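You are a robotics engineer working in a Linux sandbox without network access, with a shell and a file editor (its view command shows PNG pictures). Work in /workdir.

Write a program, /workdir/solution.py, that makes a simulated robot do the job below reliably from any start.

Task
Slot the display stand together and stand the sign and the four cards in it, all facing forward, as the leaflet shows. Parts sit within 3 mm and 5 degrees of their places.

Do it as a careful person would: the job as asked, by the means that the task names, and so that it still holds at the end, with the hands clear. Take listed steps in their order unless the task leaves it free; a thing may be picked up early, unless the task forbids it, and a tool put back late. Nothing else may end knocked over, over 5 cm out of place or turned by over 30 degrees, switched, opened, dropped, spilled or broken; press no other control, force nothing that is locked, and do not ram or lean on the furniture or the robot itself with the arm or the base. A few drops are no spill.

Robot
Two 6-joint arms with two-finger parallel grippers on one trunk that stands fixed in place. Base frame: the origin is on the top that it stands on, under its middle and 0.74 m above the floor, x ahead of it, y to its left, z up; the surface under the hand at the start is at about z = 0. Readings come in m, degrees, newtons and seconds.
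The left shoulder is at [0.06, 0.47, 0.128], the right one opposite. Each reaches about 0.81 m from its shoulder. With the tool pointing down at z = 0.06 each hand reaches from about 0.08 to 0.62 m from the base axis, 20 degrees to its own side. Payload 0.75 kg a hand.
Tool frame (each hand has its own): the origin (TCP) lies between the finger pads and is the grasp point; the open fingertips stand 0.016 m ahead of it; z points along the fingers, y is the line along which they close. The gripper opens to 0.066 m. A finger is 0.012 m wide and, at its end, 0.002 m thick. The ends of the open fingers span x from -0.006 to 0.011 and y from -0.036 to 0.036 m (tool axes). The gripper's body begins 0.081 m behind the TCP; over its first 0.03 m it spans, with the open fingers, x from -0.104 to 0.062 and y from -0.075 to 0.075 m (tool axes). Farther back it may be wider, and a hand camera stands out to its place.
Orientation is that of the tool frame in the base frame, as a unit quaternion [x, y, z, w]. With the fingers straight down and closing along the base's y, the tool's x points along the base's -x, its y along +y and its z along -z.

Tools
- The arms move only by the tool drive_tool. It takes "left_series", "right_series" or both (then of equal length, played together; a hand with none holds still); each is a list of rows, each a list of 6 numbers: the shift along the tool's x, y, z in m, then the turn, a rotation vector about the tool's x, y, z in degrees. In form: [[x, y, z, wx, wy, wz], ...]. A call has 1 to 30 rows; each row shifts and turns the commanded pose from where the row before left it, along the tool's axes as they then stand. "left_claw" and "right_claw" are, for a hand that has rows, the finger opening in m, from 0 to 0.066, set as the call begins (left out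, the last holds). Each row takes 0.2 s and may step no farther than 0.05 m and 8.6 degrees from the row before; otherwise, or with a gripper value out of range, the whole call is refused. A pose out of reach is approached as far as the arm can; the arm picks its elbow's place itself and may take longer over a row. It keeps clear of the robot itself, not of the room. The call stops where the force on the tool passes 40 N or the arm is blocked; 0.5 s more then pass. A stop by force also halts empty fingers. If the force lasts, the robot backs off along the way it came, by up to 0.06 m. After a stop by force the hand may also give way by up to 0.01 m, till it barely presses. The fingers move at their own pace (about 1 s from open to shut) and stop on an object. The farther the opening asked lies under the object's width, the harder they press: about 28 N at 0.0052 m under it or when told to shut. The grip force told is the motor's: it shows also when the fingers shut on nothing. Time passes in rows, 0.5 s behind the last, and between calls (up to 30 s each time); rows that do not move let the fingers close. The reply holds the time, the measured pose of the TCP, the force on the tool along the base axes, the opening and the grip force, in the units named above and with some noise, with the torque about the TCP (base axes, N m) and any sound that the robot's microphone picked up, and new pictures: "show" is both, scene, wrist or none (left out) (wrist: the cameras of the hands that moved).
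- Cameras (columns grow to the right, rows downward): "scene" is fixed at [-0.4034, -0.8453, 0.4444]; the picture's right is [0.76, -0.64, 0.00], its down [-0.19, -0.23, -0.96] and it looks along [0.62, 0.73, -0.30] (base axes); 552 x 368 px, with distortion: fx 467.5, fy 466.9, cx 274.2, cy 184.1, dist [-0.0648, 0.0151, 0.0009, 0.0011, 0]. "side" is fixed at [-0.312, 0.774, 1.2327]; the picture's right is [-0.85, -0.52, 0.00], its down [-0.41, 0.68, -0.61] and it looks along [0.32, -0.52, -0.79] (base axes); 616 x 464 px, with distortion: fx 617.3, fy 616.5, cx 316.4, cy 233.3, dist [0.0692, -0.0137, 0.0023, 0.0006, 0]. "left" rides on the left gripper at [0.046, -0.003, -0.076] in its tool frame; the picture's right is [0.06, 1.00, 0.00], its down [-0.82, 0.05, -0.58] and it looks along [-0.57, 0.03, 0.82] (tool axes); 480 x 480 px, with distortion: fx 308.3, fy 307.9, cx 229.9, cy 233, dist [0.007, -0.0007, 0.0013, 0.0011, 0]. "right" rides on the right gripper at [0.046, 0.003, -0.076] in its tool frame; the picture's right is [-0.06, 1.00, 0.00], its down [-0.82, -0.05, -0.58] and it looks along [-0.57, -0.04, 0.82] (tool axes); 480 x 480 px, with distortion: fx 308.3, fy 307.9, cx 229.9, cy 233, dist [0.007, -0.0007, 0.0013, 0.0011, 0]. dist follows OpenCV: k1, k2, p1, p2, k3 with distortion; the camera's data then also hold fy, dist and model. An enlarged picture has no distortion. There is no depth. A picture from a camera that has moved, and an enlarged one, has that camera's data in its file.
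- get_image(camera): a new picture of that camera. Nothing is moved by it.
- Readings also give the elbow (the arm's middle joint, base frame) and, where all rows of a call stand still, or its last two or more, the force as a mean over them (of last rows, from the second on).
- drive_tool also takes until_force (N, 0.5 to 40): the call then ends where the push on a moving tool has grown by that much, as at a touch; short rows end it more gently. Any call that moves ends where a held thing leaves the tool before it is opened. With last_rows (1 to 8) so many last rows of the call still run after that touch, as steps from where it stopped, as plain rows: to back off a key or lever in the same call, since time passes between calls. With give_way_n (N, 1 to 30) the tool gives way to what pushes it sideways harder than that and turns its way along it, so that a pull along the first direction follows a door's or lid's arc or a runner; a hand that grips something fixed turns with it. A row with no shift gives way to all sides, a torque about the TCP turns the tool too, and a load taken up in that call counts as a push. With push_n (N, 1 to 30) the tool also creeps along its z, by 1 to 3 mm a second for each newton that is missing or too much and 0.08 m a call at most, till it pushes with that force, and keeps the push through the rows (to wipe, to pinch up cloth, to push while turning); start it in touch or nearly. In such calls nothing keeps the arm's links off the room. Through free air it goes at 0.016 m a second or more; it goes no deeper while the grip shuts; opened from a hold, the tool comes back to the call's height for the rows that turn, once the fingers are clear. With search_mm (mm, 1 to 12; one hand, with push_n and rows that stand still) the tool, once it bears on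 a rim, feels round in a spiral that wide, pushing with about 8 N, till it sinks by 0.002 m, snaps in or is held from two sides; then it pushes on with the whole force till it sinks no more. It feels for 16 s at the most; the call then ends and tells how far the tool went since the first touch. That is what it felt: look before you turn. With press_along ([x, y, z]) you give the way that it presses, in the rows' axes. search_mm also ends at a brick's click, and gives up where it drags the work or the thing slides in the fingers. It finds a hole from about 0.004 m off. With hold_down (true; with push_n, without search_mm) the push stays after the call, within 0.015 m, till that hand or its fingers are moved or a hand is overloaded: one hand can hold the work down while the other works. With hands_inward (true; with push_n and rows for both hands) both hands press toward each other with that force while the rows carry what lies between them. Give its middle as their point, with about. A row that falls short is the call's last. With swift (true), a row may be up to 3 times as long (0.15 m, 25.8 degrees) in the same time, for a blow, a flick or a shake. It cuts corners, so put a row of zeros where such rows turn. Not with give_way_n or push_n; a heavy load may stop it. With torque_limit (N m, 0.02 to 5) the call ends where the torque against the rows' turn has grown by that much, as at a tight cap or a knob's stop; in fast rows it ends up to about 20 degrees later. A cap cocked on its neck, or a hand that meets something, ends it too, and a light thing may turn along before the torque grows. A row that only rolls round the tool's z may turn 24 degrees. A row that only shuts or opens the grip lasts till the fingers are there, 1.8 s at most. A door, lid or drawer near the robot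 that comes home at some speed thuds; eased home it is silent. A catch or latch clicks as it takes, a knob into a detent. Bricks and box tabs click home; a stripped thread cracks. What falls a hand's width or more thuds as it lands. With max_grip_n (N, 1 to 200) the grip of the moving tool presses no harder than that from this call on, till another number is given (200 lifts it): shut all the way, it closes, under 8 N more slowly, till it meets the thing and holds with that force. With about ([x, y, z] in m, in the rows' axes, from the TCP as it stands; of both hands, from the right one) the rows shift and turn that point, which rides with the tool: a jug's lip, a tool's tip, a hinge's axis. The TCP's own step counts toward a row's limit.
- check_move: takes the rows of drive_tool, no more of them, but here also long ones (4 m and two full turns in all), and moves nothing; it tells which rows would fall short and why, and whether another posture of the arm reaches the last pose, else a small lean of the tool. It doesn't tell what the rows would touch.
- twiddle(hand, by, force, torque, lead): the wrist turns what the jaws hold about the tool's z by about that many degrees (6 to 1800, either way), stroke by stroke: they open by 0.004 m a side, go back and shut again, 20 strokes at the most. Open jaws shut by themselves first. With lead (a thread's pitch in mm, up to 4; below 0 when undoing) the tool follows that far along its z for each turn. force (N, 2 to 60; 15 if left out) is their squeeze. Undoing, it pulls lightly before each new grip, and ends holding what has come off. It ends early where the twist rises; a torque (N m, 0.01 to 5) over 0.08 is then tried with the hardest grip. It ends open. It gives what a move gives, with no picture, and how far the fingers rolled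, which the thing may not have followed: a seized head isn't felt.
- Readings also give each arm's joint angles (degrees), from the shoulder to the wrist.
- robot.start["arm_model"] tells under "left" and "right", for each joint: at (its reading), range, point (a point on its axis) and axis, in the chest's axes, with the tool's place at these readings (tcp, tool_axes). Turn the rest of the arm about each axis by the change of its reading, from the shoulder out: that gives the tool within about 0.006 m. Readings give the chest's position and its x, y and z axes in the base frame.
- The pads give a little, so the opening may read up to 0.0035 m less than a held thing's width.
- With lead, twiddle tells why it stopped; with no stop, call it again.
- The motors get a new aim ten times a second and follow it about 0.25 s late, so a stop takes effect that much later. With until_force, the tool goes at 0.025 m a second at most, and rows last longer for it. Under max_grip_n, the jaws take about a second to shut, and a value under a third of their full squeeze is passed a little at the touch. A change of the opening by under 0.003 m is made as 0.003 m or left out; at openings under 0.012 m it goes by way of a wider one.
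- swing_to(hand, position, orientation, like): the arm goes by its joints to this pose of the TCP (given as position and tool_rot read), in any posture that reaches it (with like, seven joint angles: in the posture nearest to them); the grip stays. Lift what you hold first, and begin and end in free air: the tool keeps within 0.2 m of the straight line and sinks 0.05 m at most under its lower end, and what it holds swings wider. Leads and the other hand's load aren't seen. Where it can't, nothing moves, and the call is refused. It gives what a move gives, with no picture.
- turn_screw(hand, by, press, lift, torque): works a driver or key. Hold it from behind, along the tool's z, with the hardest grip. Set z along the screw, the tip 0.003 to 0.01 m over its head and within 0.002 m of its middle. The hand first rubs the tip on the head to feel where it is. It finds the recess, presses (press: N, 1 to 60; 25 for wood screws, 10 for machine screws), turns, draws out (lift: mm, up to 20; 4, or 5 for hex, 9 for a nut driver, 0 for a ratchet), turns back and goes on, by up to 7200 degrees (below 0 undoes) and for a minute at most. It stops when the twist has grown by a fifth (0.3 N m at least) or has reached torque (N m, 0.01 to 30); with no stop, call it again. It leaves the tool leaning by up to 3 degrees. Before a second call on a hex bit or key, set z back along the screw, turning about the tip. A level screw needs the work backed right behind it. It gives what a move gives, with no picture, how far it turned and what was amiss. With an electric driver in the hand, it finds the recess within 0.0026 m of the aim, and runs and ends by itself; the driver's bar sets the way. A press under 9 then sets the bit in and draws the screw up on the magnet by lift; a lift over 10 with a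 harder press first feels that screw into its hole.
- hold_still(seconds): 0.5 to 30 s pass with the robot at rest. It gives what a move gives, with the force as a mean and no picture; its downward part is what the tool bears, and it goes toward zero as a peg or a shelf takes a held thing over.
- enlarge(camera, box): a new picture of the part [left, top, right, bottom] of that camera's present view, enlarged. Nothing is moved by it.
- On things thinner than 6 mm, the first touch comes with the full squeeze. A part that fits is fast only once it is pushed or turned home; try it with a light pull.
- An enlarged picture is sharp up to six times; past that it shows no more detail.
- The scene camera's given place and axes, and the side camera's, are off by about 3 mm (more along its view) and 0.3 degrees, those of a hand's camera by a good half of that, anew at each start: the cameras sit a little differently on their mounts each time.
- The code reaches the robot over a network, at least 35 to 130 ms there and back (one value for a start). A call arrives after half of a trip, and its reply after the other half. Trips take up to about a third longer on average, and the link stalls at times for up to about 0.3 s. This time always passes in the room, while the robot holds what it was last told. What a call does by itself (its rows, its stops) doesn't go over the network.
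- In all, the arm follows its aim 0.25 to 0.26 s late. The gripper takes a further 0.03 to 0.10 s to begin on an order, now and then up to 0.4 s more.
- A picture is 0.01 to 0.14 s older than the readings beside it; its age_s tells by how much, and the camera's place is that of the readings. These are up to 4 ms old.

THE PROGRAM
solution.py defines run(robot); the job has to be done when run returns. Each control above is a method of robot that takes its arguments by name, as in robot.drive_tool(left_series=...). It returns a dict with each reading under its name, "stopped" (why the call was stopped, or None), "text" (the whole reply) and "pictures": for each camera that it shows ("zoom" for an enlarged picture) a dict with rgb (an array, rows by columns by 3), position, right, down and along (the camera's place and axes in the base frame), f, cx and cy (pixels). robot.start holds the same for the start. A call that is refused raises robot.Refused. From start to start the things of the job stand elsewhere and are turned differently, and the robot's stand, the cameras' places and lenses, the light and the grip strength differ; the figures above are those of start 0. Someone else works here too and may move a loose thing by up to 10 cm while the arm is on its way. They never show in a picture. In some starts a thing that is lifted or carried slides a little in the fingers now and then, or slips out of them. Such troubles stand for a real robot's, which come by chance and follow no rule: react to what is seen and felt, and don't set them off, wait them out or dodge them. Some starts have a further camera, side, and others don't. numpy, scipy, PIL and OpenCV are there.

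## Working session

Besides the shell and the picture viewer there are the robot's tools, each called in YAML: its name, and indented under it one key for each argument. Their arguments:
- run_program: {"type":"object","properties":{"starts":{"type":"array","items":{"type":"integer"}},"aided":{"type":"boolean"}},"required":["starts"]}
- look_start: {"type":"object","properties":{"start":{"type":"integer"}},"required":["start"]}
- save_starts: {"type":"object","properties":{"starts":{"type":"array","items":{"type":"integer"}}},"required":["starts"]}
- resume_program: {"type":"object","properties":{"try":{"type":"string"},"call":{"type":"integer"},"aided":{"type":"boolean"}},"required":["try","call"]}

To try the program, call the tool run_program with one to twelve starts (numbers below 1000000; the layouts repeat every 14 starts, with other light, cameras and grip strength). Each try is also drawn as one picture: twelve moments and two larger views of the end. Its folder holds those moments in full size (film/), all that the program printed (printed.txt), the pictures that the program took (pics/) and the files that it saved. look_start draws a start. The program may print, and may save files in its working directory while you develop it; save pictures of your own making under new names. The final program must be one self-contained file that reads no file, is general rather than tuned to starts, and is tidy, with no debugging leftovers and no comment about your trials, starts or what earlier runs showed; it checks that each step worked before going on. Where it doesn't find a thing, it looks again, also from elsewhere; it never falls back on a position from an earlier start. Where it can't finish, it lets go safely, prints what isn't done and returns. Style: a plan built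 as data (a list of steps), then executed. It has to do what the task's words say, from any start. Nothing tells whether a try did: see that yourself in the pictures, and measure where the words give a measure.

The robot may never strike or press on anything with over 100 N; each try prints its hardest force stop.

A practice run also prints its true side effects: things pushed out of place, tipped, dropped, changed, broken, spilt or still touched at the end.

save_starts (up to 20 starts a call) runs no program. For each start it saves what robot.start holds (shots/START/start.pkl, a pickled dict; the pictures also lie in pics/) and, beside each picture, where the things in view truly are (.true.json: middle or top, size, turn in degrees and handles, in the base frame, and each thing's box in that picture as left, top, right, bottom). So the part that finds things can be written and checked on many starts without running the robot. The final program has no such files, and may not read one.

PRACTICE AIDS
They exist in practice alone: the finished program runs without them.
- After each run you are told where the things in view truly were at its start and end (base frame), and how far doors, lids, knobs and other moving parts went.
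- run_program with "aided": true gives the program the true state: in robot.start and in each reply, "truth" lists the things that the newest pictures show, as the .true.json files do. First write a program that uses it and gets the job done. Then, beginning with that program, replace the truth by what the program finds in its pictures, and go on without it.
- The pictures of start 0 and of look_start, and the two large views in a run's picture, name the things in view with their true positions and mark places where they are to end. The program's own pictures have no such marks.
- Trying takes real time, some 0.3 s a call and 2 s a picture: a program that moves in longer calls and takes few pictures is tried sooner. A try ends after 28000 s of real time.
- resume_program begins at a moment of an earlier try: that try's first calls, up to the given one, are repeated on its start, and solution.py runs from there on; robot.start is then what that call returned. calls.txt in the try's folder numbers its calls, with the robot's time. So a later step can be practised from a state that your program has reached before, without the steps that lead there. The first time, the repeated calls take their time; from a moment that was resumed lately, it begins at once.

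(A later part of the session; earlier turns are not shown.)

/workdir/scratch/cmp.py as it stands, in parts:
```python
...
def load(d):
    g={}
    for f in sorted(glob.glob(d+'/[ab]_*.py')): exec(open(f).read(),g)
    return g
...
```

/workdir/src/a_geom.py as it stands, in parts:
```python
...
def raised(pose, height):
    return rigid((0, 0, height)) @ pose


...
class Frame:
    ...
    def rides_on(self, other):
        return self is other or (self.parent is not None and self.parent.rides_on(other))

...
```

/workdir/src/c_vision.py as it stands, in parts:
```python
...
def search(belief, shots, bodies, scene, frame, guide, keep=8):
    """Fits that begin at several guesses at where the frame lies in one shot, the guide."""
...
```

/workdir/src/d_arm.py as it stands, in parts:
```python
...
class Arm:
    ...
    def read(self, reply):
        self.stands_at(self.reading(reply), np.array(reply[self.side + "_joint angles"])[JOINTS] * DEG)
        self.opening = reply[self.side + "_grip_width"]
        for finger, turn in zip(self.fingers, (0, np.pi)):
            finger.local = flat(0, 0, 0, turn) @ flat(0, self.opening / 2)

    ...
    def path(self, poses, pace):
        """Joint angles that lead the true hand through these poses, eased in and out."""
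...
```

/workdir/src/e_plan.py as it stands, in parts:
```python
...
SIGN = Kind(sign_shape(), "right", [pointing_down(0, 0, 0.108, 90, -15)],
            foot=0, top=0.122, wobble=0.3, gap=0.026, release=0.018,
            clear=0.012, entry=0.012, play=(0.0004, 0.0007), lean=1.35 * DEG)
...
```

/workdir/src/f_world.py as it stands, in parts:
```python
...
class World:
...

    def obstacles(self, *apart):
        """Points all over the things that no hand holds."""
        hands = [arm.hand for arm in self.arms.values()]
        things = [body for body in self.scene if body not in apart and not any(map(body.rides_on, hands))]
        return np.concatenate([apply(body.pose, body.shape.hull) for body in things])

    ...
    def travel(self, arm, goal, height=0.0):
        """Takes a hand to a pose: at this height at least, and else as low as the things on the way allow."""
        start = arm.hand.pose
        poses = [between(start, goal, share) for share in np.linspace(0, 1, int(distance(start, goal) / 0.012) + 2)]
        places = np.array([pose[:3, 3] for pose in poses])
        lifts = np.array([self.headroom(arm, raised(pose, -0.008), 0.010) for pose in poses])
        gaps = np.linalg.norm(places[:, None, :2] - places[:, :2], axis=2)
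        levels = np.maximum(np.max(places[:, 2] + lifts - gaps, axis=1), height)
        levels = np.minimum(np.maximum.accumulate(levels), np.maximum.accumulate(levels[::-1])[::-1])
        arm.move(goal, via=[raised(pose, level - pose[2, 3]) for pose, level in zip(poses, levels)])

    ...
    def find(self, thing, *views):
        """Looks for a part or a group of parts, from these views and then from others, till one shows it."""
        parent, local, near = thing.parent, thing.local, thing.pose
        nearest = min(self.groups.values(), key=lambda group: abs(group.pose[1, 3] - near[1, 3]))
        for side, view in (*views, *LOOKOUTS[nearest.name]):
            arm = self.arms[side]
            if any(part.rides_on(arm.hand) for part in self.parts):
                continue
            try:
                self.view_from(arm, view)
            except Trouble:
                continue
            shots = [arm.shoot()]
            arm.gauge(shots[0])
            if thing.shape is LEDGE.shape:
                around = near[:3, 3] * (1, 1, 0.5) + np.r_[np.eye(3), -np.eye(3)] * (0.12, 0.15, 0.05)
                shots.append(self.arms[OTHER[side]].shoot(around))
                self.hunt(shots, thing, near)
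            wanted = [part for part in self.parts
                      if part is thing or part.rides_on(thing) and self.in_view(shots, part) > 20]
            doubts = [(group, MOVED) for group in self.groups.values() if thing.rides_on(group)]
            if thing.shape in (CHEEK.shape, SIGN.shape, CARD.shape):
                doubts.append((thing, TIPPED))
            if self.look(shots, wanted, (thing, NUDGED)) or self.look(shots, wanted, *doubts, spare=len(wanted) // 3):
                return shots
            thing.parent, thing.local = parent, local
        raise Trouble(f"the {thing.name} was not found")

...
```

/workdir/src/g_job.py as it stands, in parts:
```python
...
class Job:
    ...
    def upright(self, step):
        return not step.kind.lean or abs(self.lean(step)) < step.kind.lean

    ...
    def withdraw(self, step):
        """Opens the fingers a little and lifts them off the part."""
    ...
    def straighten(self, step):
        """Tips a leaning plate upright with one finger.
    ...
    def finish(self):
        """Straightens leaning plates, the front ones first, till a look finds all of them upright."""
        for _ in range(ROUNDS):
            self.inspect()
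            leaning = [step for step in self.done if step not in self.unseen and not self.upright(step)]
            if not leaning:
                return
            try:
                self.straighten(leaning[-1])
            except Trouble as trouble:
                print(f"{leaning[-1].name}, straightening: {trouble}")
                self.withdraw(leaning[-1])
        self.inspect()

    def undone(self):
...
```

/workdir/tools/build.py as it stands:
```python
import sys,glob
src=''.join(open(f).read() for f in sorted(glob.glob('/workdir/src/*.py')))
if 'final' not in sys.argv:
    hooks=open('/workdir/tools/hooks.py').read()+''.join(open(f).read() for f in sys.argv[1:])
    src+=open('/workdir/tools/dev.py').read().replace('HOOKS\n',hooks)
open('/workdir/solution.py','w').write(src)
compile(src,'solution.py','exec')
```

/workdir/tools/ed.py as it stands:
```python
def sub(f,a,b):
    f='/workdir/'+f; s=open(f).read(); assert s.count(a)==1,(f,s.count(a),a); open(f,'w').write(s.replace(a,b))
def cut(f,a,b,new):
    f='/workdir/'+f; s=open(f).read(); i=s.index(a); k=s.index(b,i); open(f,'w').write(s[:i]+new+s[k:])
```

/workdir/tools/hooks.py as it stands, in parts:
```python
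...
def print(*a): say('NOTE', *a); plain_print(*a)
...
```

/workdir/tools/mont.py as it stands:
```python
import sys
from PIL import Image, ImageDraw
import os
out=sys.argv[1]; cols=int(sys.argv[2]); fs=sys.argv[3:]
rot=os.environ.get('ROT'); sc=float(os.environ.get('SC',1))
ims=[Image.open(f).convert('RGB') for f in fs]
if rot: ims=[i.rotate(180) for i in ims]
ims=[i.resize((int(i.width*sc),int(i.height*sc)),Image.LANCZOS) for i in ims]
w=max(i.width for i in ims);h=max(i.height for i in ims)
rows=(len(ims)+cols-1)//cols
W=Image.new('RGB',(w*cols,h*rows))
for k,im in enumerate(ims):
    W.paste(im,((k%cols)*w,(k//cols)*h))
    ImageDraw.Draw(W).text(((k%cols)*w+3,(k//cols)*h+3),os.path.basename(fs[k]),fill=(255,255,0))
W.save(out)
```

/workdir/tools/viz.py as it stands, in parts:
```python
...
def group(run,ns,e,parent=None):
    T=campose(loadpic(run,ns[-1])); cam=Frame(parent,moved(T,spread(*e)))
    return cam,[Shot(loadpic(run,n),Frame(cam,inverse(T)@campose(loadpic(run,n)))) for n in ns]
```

```bash
cd /workdir && sed -n '/===== front ledge/,/===== middle/p' runs/028_start65/log.txt | cut -c1-200; grep -n "fell short\|NOTE short" -B12 runs/028_start63/log.txt | cut -c1-220 | head -40
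```

```text
[79] ===== front ledge
[80]   move left [95.4, 232.2, 66.3] err [-2.3, 0.4, 0.8, 0.1, -0.4, -0.2]
[81]   grip 0.066 0.0658 0.1
[82] look18 OK 1.2s z2=2 plin:83/63 chee:75/20 chee:75/59 *ledg:70/162 ledg:86/108 mv [0.2, 0.7, 0.3, 0.2, -0.0, 0.2]
[83]   move left [95.3, 232.5, 60.4] err [-0.7, 0.7, -0.4, -0.2, 0.2, 0.1]
[84]   move left [95.3, 232.5, 54.4] err [0.7, 0.6, 0.4, -0.3, 0.0, -0.0]
[85]   move left [95.3, 232.5, 28.4] err [0.6, 0.1, -0.2, 0.2, -0.1, 0.1]
[86]   grip 0 0.0244 33.0
[87]   move left [95.3, 233.3, 52.7] err [0.3, 0.4, 2.5, -0.1, 0.4, -0.2]
[88]   move left [127.2, 0.6, 82.3] err [-2.1, 0.3, -0.0, 0.0, 0.1, 0.1]
[90] look19 FAIL 1.3s z2=18 WIDE *plin:15/143 chee:10/81 chee:17/52 *ledg:67/334 sign:57/25 mv [0.0, -0.6, -16.8, -1.8, 0.4, 0.1]
[90] look20 FAIL 2.5s z2=28 WIDE *plin:79/126 chee:56/86 chee:71/83 *ledg:31/325 sign:54/18 mv [-0.1, 0.7, 6.0, -1.0, 0.7, 0.2]
[90] NOTE front ledge, attempt 1: the front ledge or the stand is not where it should be
[90] ===== recover
[91]   move left [127.2, -1.6, 112.8] err [1.0, -1.1, 0.4, 0.0, -0.1, 0.0]
[91] ===== FIND plinth
[92]   move right [170.0, -200.0, 260.0] err [-1.1, -0.7, -0.7, 0.3, -0.3, 0.1]
[93]   gauge right [-0.4, 1.4, -1.1, -0.0, -0.0, -0.0] jaws [-0.0, 0.0, 0.0, 0.1, -0.1, 0.0]
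[93] look21 OK 1.0s z2=22 WIDE *plin:69/51 *chee:61/67 chee:77/14 ledg:56/40 sign:82/30 yell:80/37 pink:87/19 mv [2.4, -13.3, -0.7, -0.3, 0.0, 2.8]
[94]   move left [95.4, 231.4, 53.9] err [0.7, -0.7, 1.5, -0.1, 0.5, 0.6]
[96]   move left [95.4, 231.4, 44.9] err [0.4, 0.2, 0.9, 0.0, -0.1, 0.1]
[97]   move left [95.4, 231.4, 28.9] err [-2.9, 0.7, -7.0, 0.0, -1.1, -0.2]
[98]   grip 0.038 0.0379 0.0
[99]   move left [95.7, 228.6, 77.9] err [1.0, -0.5, 0.4, 0.1, 0.1, -0.0]
[100]   move left [89.1, 289.1, 240.0] err [-0.6, -1.0, -0.0, -0.2, -0.3, 0.1]
[101]   grip 0.066 0.066 0.0
[102]   gauge left [0.4, 1.1, -2.0, -0.1, 0.1, 0.0] jaws [0.0, -0.1, 0.1, -0.2, -0.0, -0.0]
[103]   hunt [95.7, 229.6, 8.6, 0.1, -0.0, 6.3] 21s
[103] look22 OK 1.8s z2=7 plin:85/87 chee:69/43 chee:72/144 *ledg:71/242 ledg:68/271 ledg:73/216 sign:66/25 yell:54/21 gree:61/16 pink:57/21 purp:52/20 mv [-1.1, 0.4, -0.5, 0.0, 0.0, 0.1]
[104]   move left [89.0, 289.2, 180.0] err [0.0, 0.0, 2.7, 0.2, 0.7, 0.0]
[105]   gauge left [0.4, 1.1, -2.1, -0.1, 0.1, 0.1] jaws [0.0, -0.1, 0.0, -0.3, -0.0, -0.0]
[106]   hunt [95.4, 229.6, 8.4, 0.1, 0.1, 6.3] 19s
[106] look23 OK 1.5s z2=3 plin:80/95 chee:74/52 chee:72/155 *ledg:67/261 ledg:70/294 ledg:72/216 sign:47/13 yell:59/16 pink:46/15 purp:44/9 mv [-0.3, 0.0, -0.1, -0.0, 0.0, 0.1]
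[107]   move left [95.5, 229.4, 66.5] err [2.6, -0.2, 1.8, 0.0, 0.1, -0.1]
[108] look24 OK 1.1s z2=2 plin:75/62 chee:76/44 *ledg:69/167 ledg:86/117 mv [0.3, 0.4, 0.1, 0.1, -0.0, 0.1]
[109]   move left [95.2, 229.7, 60.5] err [1.0, 1.5, 1.1, 0.1, 0.3, -0.2]
[110]   move left [95.2, 229.7, 54.5] err [-1.7, 0.7, -0.4, -0.1, -0.2, -0.2]
[112]   move left [95.2, 229.7, 28.5] err [-1.2, -0.5, 0.5, -0.1, 0.0, -0.2]
[113]   grip 0 0.0244 33.2
[114]   move left [94.5, 231.1, 51.9] err [0.1, -0.2, -0.0, -0.0, 0.3, -0.0]
[115]   move right [75.5, -228.0, 200.0] err [-1.2, -1.1, -0.6, -0.0, 0.3, 0.1]
[116]   move left [129.1, -13.5, 81.4] err [1.1, 2.7, -0.4, 0.1, -0.1, 0.0]
[118] look25 OK 1.4s z2=6 *plin:74/149 chee:68/104 chee:78/55 *ledg:69/321 sign:61/21 mv [-0.7, 0.7, 0.7, -0.1, 0.3, 0.1]
[118]   offset [-9.8, 6.9, 36.6, -0.1, 0.5, 0.1] inhand [-0.0, -1.1, 0.8, -0.5, 0.3, 0.0]
[119]   move left [140.3, -19.4, 70.2] err [0.1, -1.2, -1.5, 0.2, -0.0, 0.1]
[120]   move left [141.3, -19.3, 57.2] err [1.4, -0.3, 0.6, -0.0, 0.3, -0.2]
[122] look26 OK 1.2s z2=3 plin:83/102 *chee:70/102 *ledg:69/314 sign:45/20 mv [-0.2, 0.0, 0.2, -0.0, 0.1, -0.0]
[122]   offset [-0.7, 1.4, 10.6, 0.3, 0.2, 0.1] inhand [-0.1, -1.0, 0.8, -0.5, 0.4, -0.0]
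[124]   line_up [-0.5, -0.1, -0.0, -0.0, 0.1, 0.0] z 2.4
[125]   lower [0.0, 0.4, -1.3, 0.2, 0.1, 0.1] goal z 29.0
[128] look27 OK 1.1s z2=4 plin:88/78 *chee:75/97 *ledg:70/310 sign:48/17 mv [-0.2, 0.2, -0.1, 0.0, 0.1, 0.0]
[128]   offset [-0.6, -0.7, 0.4, -0.0, 0.1, -0.0] inhand [-0.1, -1.0, 0.8, -0.6, 0.5, -0.0]
[128]   enter True 0
[129]   grip 0.038 0.0384 0.1
[130]   move left [141.3, -20.2, 88.2] err [0.9, 0.2, -6.7, -0.1, -0.8, 0.3]
[132] look28 OK 0.4s z2=6 *plin:80/160 chee:76/107 chee:74/69 *ledg:65/391 sign:59/33 mv [-0.7, -0.7, 0.3, -0.0, 0.2, -0.1]
[132]   offset [-0.5, -0.7, 0.5, 0.0, 0.3, -0.1]
[132] ===== middle ledge
311-[326]   move right [125.7, 29.9, 178.2] err [-1.0, 1.1, -1.5, -0.2, -0.2, 0.6]
312-[328] look63 OK 0.4s z2=6 plin:52/70 chee:65/25 chee:61/66 *ledg:56/170 ledg:76/111 ledg:64/21 *gree:85/161 mv [-0.2, -0.1, 0.1, -0.1, 0.3, -0.0]
313-[328]   offset [-0.1, 0.2, -0.1, -0.2, 2.4, -0.0]
314-[329]   move right [126.2, 29.8, 166.2] err [0.3, -0.1, -0.4, -0.2, 0.2, -0.2]
315-[330]   move right [126.2, 29.8, 146.2] err [-4.1, -0.0, -3.8, 0.3, -0.9, -0.5]
316-[331]   move right [132.2, 30.0, 146.2] err [-0.2, -1.7, -4.4, 0.9, -0.3, -1.0]
317-[332]   move right [117.4, 29.6, 146.2] err [-2.1, -0.4, -3.3, 0.4, -0.7, -0.7]
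318-[334] look64 OK 0.5s z2=7 plin:51/71 chee:63/28 chee:62/59 *ledg:53/168 ledg:82/113 ledg:56/11 *gree:86/139 mv [-0.4, 0.6, -0.0, -0.2, 2.5, -0.1]
319-[334]   offset [-0.5, 0.2, -0.1, -0.2, 2.4, -0.1]
320-[335]   grip 0.014100000000000001 0.0141 0.1
321-[337] look65 OK 0.3s z2=3 plin:50/76 chee:61/26 chee:64/74 *ledg:58/176 ledg:83/114 ledg:52/10 *gree:85/148 mv [-0.4, 0.1, -0.1, -0.1, -0.3, -0.1]
322-[337]   offset [-0.4, 0.2, -0.1, -0.2, -0.4, -0.1]
323:[338] NOTE short ["ght hand out of reach, approached as far as the arm can: row 1 (row 1: the arm can't take that pose from this posture; short by 0.0 m and 3.0 degrees)"]
324:[338] NOTE green card, straightening: the right arm fell short of its way
```

View /workdir/runs/028_start65/film.png

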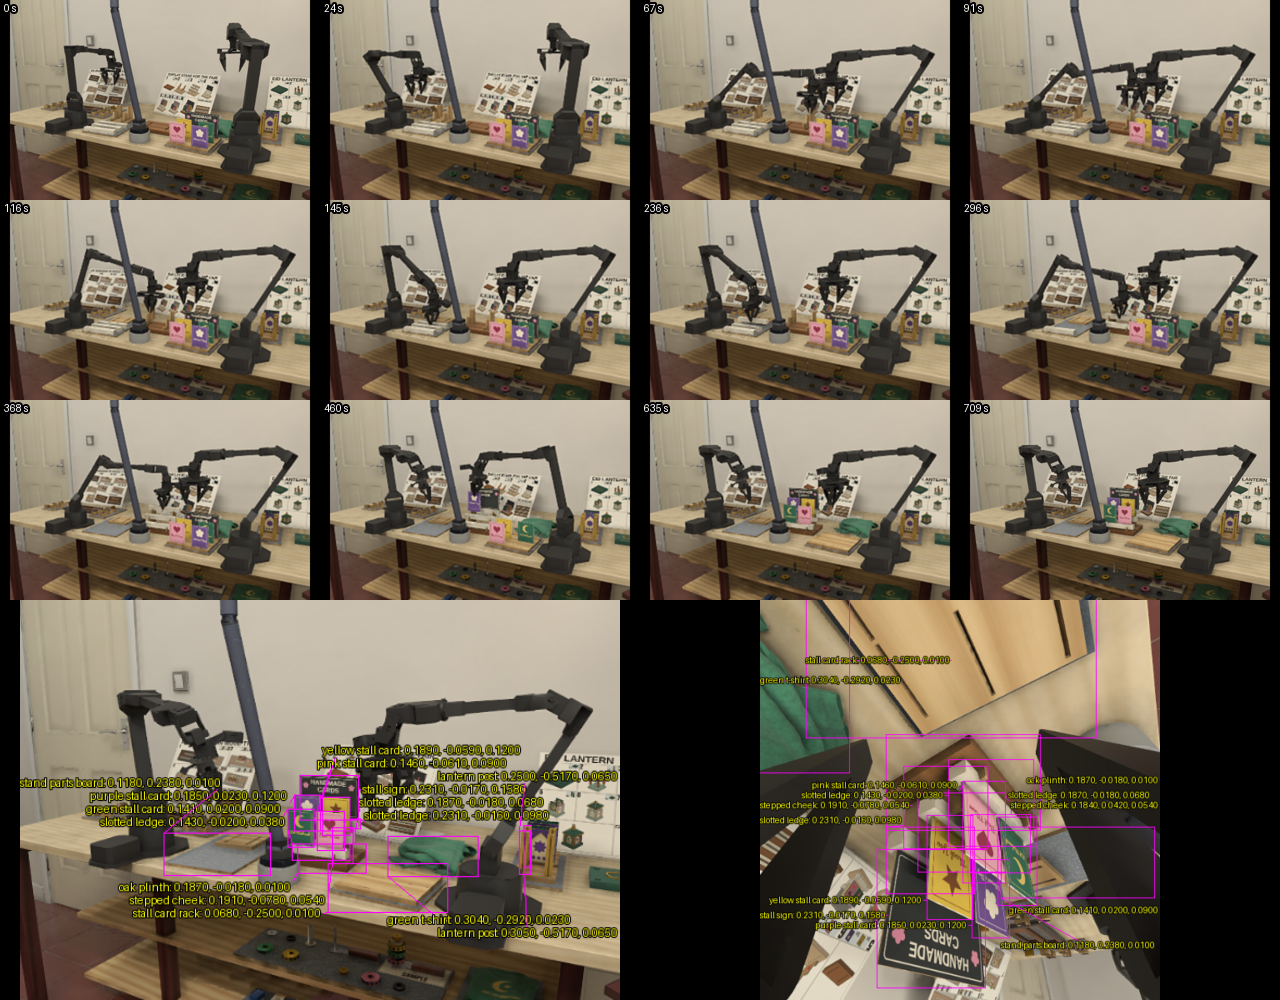

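```bash
cd /workdir && sed -n '/===== left cheek/,/===== front/p' runs/028_start65/log.txt | tail -12 | cut -c1-200; sed -n '86,92p' runs/028_start65/calls.txt | cut -c1-200; python3 tools/mont.py scratch/m.jpg 1 runs/028_start65/look017.jpg runs/028_start65/look020.jpg; ls runs/028_start65/film
```

```text
[70]   line_up [0.1, -0.4, -0.0, -0.1, -0.0, -0.2] z -2.8
[71]   lower [-0.4, 1.1, 1.0, 0.6, 0.4, 0.2] goal z 16.0
[71]   line_up [0.2, -0.4, -0.0, -0.1, -0.0, -0.2] z -3.0
[72]   lower [-0.5, 1.1, 1.8, 0.6, 0.4, 0.2] goal z 15.0
[75] look16 OK 0.7s z2=12 *plin:75/103 chee:79/39 *chee:78/168 mv [-0.2, 0.6, -0.2, 0.8, 0.1, 0.1]
[75]   offset [0.1, -0.9, 0.2, 0.8, 0.1, -0.1] inhand [0.8, 0.4, 0.7, 0.3, -0.3, 0.1]
[75]   enter True 0
[76]   grip 0.032 0.0318 0.2
[77]   move left [204.7, 53.1, 139.2] err [0.1, -1.5, -4.8, 0.5, -0.1, 0.3]
[79] look17 OK 0.2s z2=1 *plin:76/136 chee:79/39 *chee:76/263 mv [0.2, -0.3, 0.1, 0.0, 0.0, -0.1]
[79]   offset [0.3, -0.1, 0.0, 0.1, 0.0, -0.0]
[79] ===== front ledge
86 144.7 s drive_tool
87 146.7 s drive_tool
88 149.9 s drive_tool
89 150.0 s enlarge
90 150.1 s enlarge
91 155.9 s drive_tool
92 158.3 s drive_tool
00_0s.png
01_24s.png
02_67s.png
03_91s.png
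04_116s.png
05_145s.png
06_236s.png
07_296s.png
08_368s.png
09_460s.png
10_635s.png
11_709s.png
```

View /workdir/scratch/m.jpg

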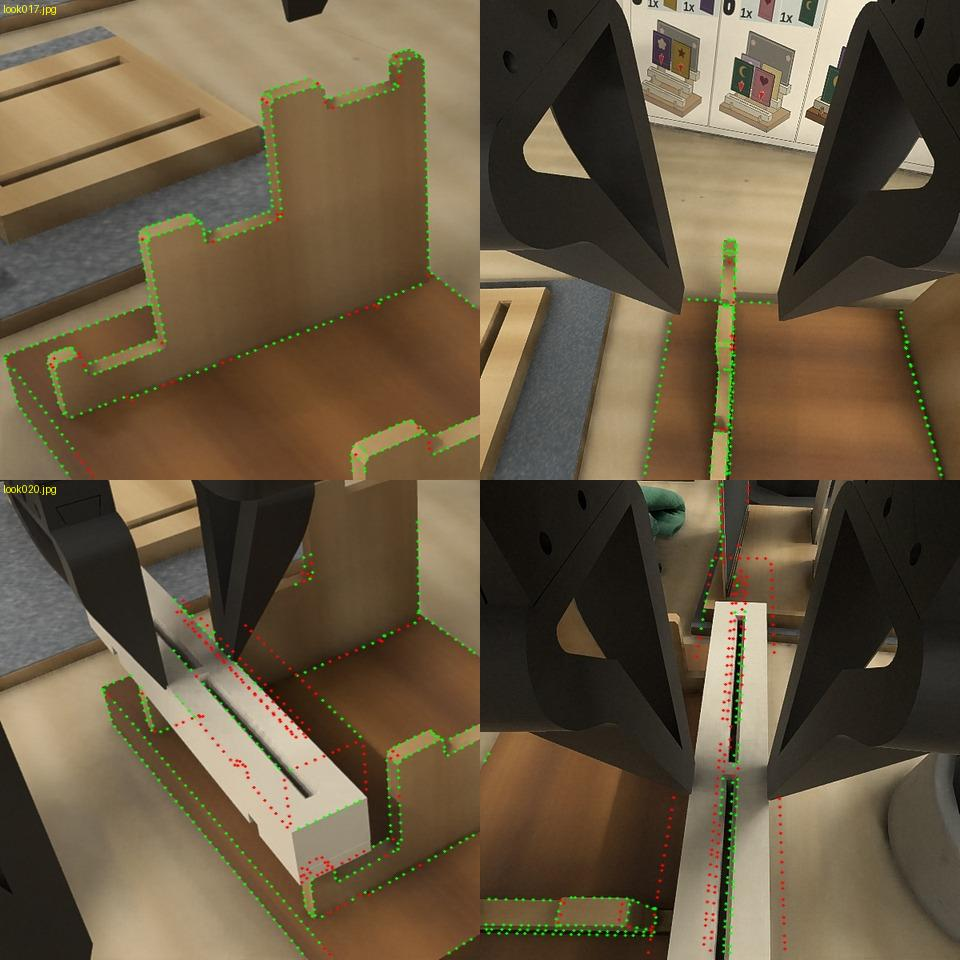

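```bash
cd /workdir && python3 - <<'E'
import pickle,numpy as np,glob
np.set_printoptions(precision=1,suppress=True,linewidth=200)
M=pickle.load(open('runs/028_start63/moves.pkl','rb'))
for m in M:
    if 326<=m[0]<=342: print(m[0],m[1],'ang',np.degrees(m[2]),'aim',np.degrees(m[6]),'end',np.degrees(m[7]),m[9])
b=pickle.load(open(sorted(glob.glob('runs/028_start63/snap*.pkl'))[-1],'rb'))
print(b['start']['arm_model']['right']['range'])
E
grep -l "NOTE short" runs/02[5-8]_*/log.txt
```

```text
326 right ang [ 96.8 -26.7 122.8  -8.8  75.   37.8] aim [ 81.6  18.6  76.    1.6  70.7 -10. ] end [81.9 18.8 75.6  1.3 71.3 -9.6] [0.0, 0.5, 2.0]
329 right ang [81.9 18.7 75.9  1.2 71.1 -9.6] aim [ 81.4  19.1  77.7   1.6  68.9 -10.4] end [ 81.6  19.4  77.1   1.5  69.8 -10.6] [-0.2, 1.4, 1.8]
330 right ang [ 81.6  19.4  77.1   1.5  69.8 -10.6] aim [ 81.8  19.6  80.8   1.4  65.1 -10. ] end [ 81.9  19.8  79.8   1.1  65.6 -10.6] [0.4, 5.3, 13.8]
331 right ang [ 81.9  19.8  79.8   1.1  65.6 -10.6] aim [ 80.8  19.9  80.9   1.8  66.1 -11.1] end [ 81.1  19.6  80.1   0.6  66.  -11.7] [0.0, 3.5, 14.4]
332 right ang [ 81.1  19.6  80.1   0.6  66.  -11.7] aim [82.8 19.8 81.6  1.9 65.  -8.6] end [82.9 19.2 80.8  0.7 65.2 -9.6] [-0.2, 4.6, 16.2]
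335 right ang [82.9 19.1 81.   0.6 65.  -9.7] aim [82.8 19.8 81.6  1.9 65.  -8.6] end [83.  19.1 81.   0.8 65.  -9.6] [-0.3, 2.9, 16.8]
339 right ang [83.  19.2 80.7  0.6 65.4 -9.5] aim [82.8 15.8 72.6  0.7 74.  -8.3] end [83.3 17.6 78.   0.3 69.7 -8.8] [1.0, 1.5, -2.6]
341 right ang [83.3 17.6 78.   0.3 69.7 -8.8] aim [ 96.5 -27.2 123.3  -8.4  76.3  38.5] end [ 96.7 -25.8 127.   -8.7  72.3  38.4] [0.2, 5.6, 0.7]
342 right ang [ 96.7 -25.8 127.   -8.7  72.3  38.4] aim [ 96.5 -27.2 123.3  -8.4  76.3  38.5] end [ 96.7 -25.8 127.   -8.7  72.3  38.4] [0.5, 0.9, -1.3]
[[-175.0, 175.0], [-104.0, 70.0], [0.0, 0.0], [2.0, 178.0], [-175.0, 175.0], [-105.0, 126.0], [-175.0, 175.0]]
runs/028_start63/log.txt
```

```bash
cd /workdir && python3 - <<'E'
import pickle,numpy as np,glob,re
for d in sorted(glob.glob('runs/02[678]_start*')):
    M={m[0]:m for m in pickle.load(open(d+'/moves.pkl','rb'))}
    L=open(d+'/log.txt').read().split('\n')
    for i,l in enumerate(L):
        if '===== straighten' in l and 'sign' not in l:
            leans=L[i-1][L[i-1].index('{'):] if 'leans' in L[i-1] else '{}'
            mv=[x for x in L[i+1:i+14] if ' move right' in x]
            z=[(float(re.search(r'right \[[^,]*, [^,]*, ([^\]]*)\]',x).group(1)),x) for x in mv]
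            low=min(a for a,_ in z); x=[b for a,b in z if a<low+1][0]
            n=int(x[1:x.index(']')])
            print(d[5:],l.split()[3],x[x.index('err'):],M[n][9],list(eval(leans).values()))
E
```

```text
026_start44 pink err [-2.6, -1.1, -4.1, 0.2, -0.7, -0.3] [-0.4, 2.6, 11.1] [-5.2, 6.0, 0.3, -0.0, 2.0]
026_start44 purple err [-0.7, 0.3, -3.0, -0.0, -0.2, 0.3] [1.4, 9.5, 2.5] [-5.2, 6.0, 0.3, -0.1, -0.1]
026_start45 yellow err [0.4, -0.5, -1.2, 0.1, 0.0, 0.1] [0.5, 0.4, 1.7] [-5.0, 0.2, -4.8, -0.1, -0.0]
026_start47 purple err [-0.9, 0.6, -0.1, 0.1, 0.2, -0.2] [0.3, -1.3, 0.0] [5.1, -5.1, 0.0, -0.2, -0.1]
026_start5 green err [-1.0, -0.1, -0.9, -0.3, 0.0, -0.2] [-0.1, 0.9, 2.1] [2.1, 0.5, 0.6, 3.8, -0.2]
026_start50 purple err [-0.9, -1.6, -2.5, -0.1, -0.1, -0.1] [-0.1, 0.5, 3.0] [-1.6, -2.7, -0.2, -0.3, -0.3]
026_start50 yellow err [-1.3, -1.6, 0.1, 0.3, -0.2, -0.3] [0.3, 1.1, 1.9] [-1.5, 0.4, -5.5, -0.4, -0.3]
026_start52 green err [0.2, 0.3, 0.1, 0.0, -0.1, -0.0] [0.9, 1.4, 2.5] [4.9, 5.2, -0.1, 2.8, 0.6]
026_start52 purple err [-1.6, -0.6, -7.2, 0.1, -0.3, 0.1] [1.9, 9.6, 2.7] [5.2, 5.2, -0.2, -0.4, 0.7]
027_start54 green err [0.5, 0.1, -0.4, -0.2, 0.2, 0.5] [0.6, 1.2, 2.2] [-0.9, 5.6, 0.4, 1.2, 0.2]
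027_start54 purple err [0.3, -0.2, 0.7, 0.1, -0.3, 0.2] [0.6, 1.5, 2.3] [5.5, 5.5, 0.6, -0.2, 0.1]
027_start55 pink err [-1.1, 0.6, -1.1, 0.1, 0.3, 0.1] [0.3, -0.3, 2.9] [5.2, -2.8, 0.2, 1.0, 2.9]
027_start55 green err [-0.1, -0.1, 0.9, -0.1, 0.3, -0.0] [0.0, 0.3, 2.3] [5.2, -3.9, 0.3, 1.0, 0.2]
027_start55 pink err [1.2, 0.6, -0.9, -0.1, -0.1, 0.2] [0.3, 0.5, 2.5] [5.3, 0.8, 0.8, -0.4, 5.2]
027_start55 purple err [-1.5, -0.1, -3.8, -0.1, -0.2, -0.1] [1.2, 6.0, 1.8] [-1.1, 1.0, 0.7, -0.4, -0.2]
027_start55 yellow err [0.1, 0.7, 0.0, -0.1, 0.2, 0.0] [-0.5, 0.6, 3.3] [5.2, 0.3, 2.4, -0.3, -0.1]
027_start57 pink err [-0.6, -1.0, -3.2, 0.3, -0.6, -0.7] [-0.6, 2.2, 12.0] [-5.0, 0.3, 0.3, -0.1, 2.3]
027_start59 purple err [0.6, 0.8, 2.2, -0.3, -0.1, -0.1] [0.0, 1.5, 2.9] [5.1, -3.9, 0.5, -0.2, -0.0]
027_start60 purple err [-0.3, -0.6, -0.1, -0.0, 0.1, 0.1] [-0.3, 1.8, 1.6] [-4.6, -4.9, 0.6, -0.3, -0.4]
027_start61 pink err [-1.0, 0.0, 0.1, -0.1, -0.3, -0.0] [0.5, -0.4, 2.7] [0.2, 0.6, -4.9, -0.2, 1.0]
027_start61 green err [-0.5, -0.3, -0.5, -0.1, -0.1, 0.0] [0.3, -0.2, 2.6] [0.3, 0.5, 0.4, -5.5, -0.3]
027_start62 green err [-2.6, -0.9, -4.7, 0.5, -0.9, -0.6] [-0.1, 1.5, 8.9] [-5.5, 0.0, 0.8, 2.6, -0.1]
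028_start63 green err [-4.1, -0.0, -3.8, 0.3, -0.9, -0.5] [0.4, 5.3, 13.8] [-5.5, 0.1, 0.5, 2.2, -0.4]
028_start63 pink err [5.7, -1.0, 15.8, -0.2, -0.1, 0.6] [0.1, 0.3, 2.9] [-5.5, -0.0, 0.6, -0.6, -5.7]
028_start66 pink err [-1.9, -0.4, 1.2, -0.2, 0.0, -0.3] [-0.3, 1.3, 2.6] [-0.2, 0.6, 0.6, 3.5, 2.3]
028_start66 green err [-0.4, -1.4, -0.4, 0.1, 0.1, 0.2] [-0.1, 1.1, 2.3] [0.0, 0.5, 0.4, 4.3, 0.0]
```

```bash
cd /workdir && python3 - <<'E'
import pickle,numpy as np,glob,re
for d in sorted(glob.glob('runs/02[678]_start*')):
    M=pickle.load(open(d+'/moves.pkl','rb'))
    L=open(d+'/log.txt').read().split('\n')
    num=lambda l:int(l[1:l.index(']')])
    marks=[(num(l),l.split('=====')[1].strip()) for l in L if '=====' in l]
    le=[l for l in L if 'leans' in l]
    if not le: continue
    lean=list(eval(le[0][le[0].index('{'):]).values())
    out=[]
    for (a,n),(b,_) in zip(marks,marks[1:]):
        if n.endswith('card') and 'straighten' not in n:
            calls=[num(l) for l in L if 'lower' in l and a<=num(l)<=b]
            f=[m[9][2] for m in M if m[0] in calls]
            fails=sum('enter False' in l and a<=num(l)<=b for l in L if l.startswith('['))
            out.append(f'{n[:3]} n{len(calls)} F{fails} {max(f,default=0):5.1f}')
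    print(d[5:].ljust(12),f'{lean[0]:5.1f}',' | '.join(out))
E
```

```text
026_start14    3.0 pur n2 F0  -2.0 | yel n1 F0  -0.7 | gre n4 F0   2.9 | pin n2 F0   1.4
026_start43    6.3 pur n2 F0   0.1 | yel n2 F0   1.0 | gre n2 F0   1.3 | pin n1 F0   1.3
026_start44   -5.2 pur n2 F0   1.9 | yel n1 F0   1.2 | gre n1 F0   1.9 | pin n2 F0   5.5
026_start45   -5.0 pur n1 F0   2.2 | yel n2 F0   1.5 | gre n2 F0   2.1 | pin n2 F0   2.8
026_start46    4.1 pur n2 F0   1.3 | yel n3 F0   2.3 | gre n3 F0   3.4 | pin n2 F0   2.1
026_start47    5.1 pur n2 F0   1.6 | yel n1 F0  -0.6 | gre n2 F0   6.3 | pin n2 F0   4.9
026_start48    3.3 pur n1 F0  -1.4 | yel n1 F0   1.7 | gre n2 F0   1.8 | pin n3 F0  10.1
026_start49    5.0 pur n2 F0   2.3 | yel n7 F1  10.6 | gre n3 F0   3.6 | pin n1 F0  -0.3
026_start5     2.1 pur n3 F0   1.8 | yel n1 F0   1.4 | gre n2 F0   1.2 | pin n1 F0   2.0
026_start50   -1.6 pur n2 F0   1.9 | yel n1 F0  -1.7 | gre n1 F0   1.0 | pin n3 F0   2.4
026_start51    2.5 pur n1 F0  -1.1 | yel n1 F0  -0.6 | gre n1 F0   2.7 | pin n2 F0   6.2
026_start52    4.9 pur n2 F0   1.9 | yel n1 F0   2.1 | gre n3 F0   6.3 | pin n2 F0   1.8
027_start53    0.3 pur n2 F0   4.7 | yel n2 F0   2.3 | gre n2 F0   2.6 | pin n1 F0   1.6
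027_start54   -0.9 pur n3 F0   1.6 | yel n1 F0   0.6 | gre n3 F0   2.5 | pin n2 F0   2.9
027_start55    5.2 pur n2 F0   2.5 | yel n2 F0   2.4 | gre n2 F0   4.2 | pin n1 F0   2.5
027_start56    3.1 pur n2 F0   1.1 | yel n1 F0   0.4 | gre n2 F0   2.9 | pin n2 F0   3.0
027_start57   -5.0 pur n3 F0   1.9 | yel n4 F0   2.7 | gre n5 F0   3.0 | pin n1 F0   2.7
027_start58   -5.4 pur n1 F0   1.0 | yel n2 F0   4.8 | gre n3 F0   2.6 | pin n2 F0   1.4
027_start59    5.1 pur n2 F0   0.7 | yel n1 F0   2.9 | gre n2 F0   2.5 | pin n1 F0   3.0
027_start60   -4.6 pur n2 F0   0.9 | yel n2 F0   3.0 | gre n8 F1   9.9 | pin n2 F0   3.0
027_start61    0.2 pur n3 F0   4.8 | yel n2 F0   2.8 | gre n5 F1   3.2 | pin n2 F0   1.3
027_start62   -5.5 pur n4 F0   2.1 | yel n1 F0   1.3 | gre n2 F0   1.8 | pin n2 F0   1.3
028_start63   -5.5 pur n2 F0   2.1 | yel n1 F0  -0.6 | gre n4 F0   3.3 | pin n3 F0  11.3
028_start64    5.3 pur n3 F0   8.7 | yel n1 F0   0.8 | gre n4 F0   4.9 | pin n2 F0   1.1
028_start65    5.8 pur n1 F0   0.1 | yel n1 F0  -0.4 | gre n2 F0   2.8 | pin n1 F0   1.2
028_start66   -0.2 pur n3 F0   4.2 | yel n2 F0   1.9 | gre n2 F0   2.3 | pin n1 F0   1.1
028_start67    1.8 pur n2 F0   3.5 | yel n1 F0  -0.7 | gre n2 F0   0.7 | pin n2 F0   1.7
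028_start68    5.5 pur n1 F0  -1.1 | yel n2 F0   1.6 | gre n1 F0   0.4 | pin n1 F0   1.0
```

```bash
cd /workdir && python3 - <<'E'
import sys; sys.path.insert(0,'tools')
from ed import sub
sub('src/f_world.py','''    def obstacles(self, *apart):''','''    def laden(self, arm):
        return any(part.rides_on(arm.hand) for part in self.parts)

    def obstacles(self, *apart):''')
sub('src/f_world.py','''        """Takes a hand to a pose: at this height at least, and else as low as the things on the way allow."""
        start = arm.hand.pose
''','''        """Takes a hand to a pose: at this height at least, and else as low as the things on the way allow.

        A held part is given more room below, as it may slide in the fingers.
        """
        start, sag = arm.hand.pose, 0.022 if self.laden(arm) else 0.008
''')
sub('src/f_world.py','raised(pose, -0.008), 0.010)','raised(pose, -sag), 0.010)')
sub('src/f_world.py','''            if any(part.rides_on(arm.hand) for part in self.parts):
                continue
''','''            if self.laden(arm):
                continue
''')
sub('src/g_job.py','''        """Straightens leaning plates, the front ones first, till a look finds all of them upright."""
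''','''        """Straightens leaning plates till a look finds all of them upright.

        The front ones come first, unless the sign leans forward into the hand's way.
        """
''')
sub('src/g_job.py','''            try:
                self.straighten(leaning[-1])
            except Trouble as trouble:
                print(f"{leaning[-1].name}, straightening: {trouble}")
                self.withdraw(leaning[-1])
''','''            step = leaning[0] if leaning[0].kind is SIGN and self.lean(leaning[0]) < 0 else leaning[-1]
            try:
                self.straighten(step)
            except Trouble as trouble:
                print(f"{step.name}, straightening: {trouble}")
                self.withdraw(step)
''')
E
python3 tools/build.py
```

```text
(no output)
```

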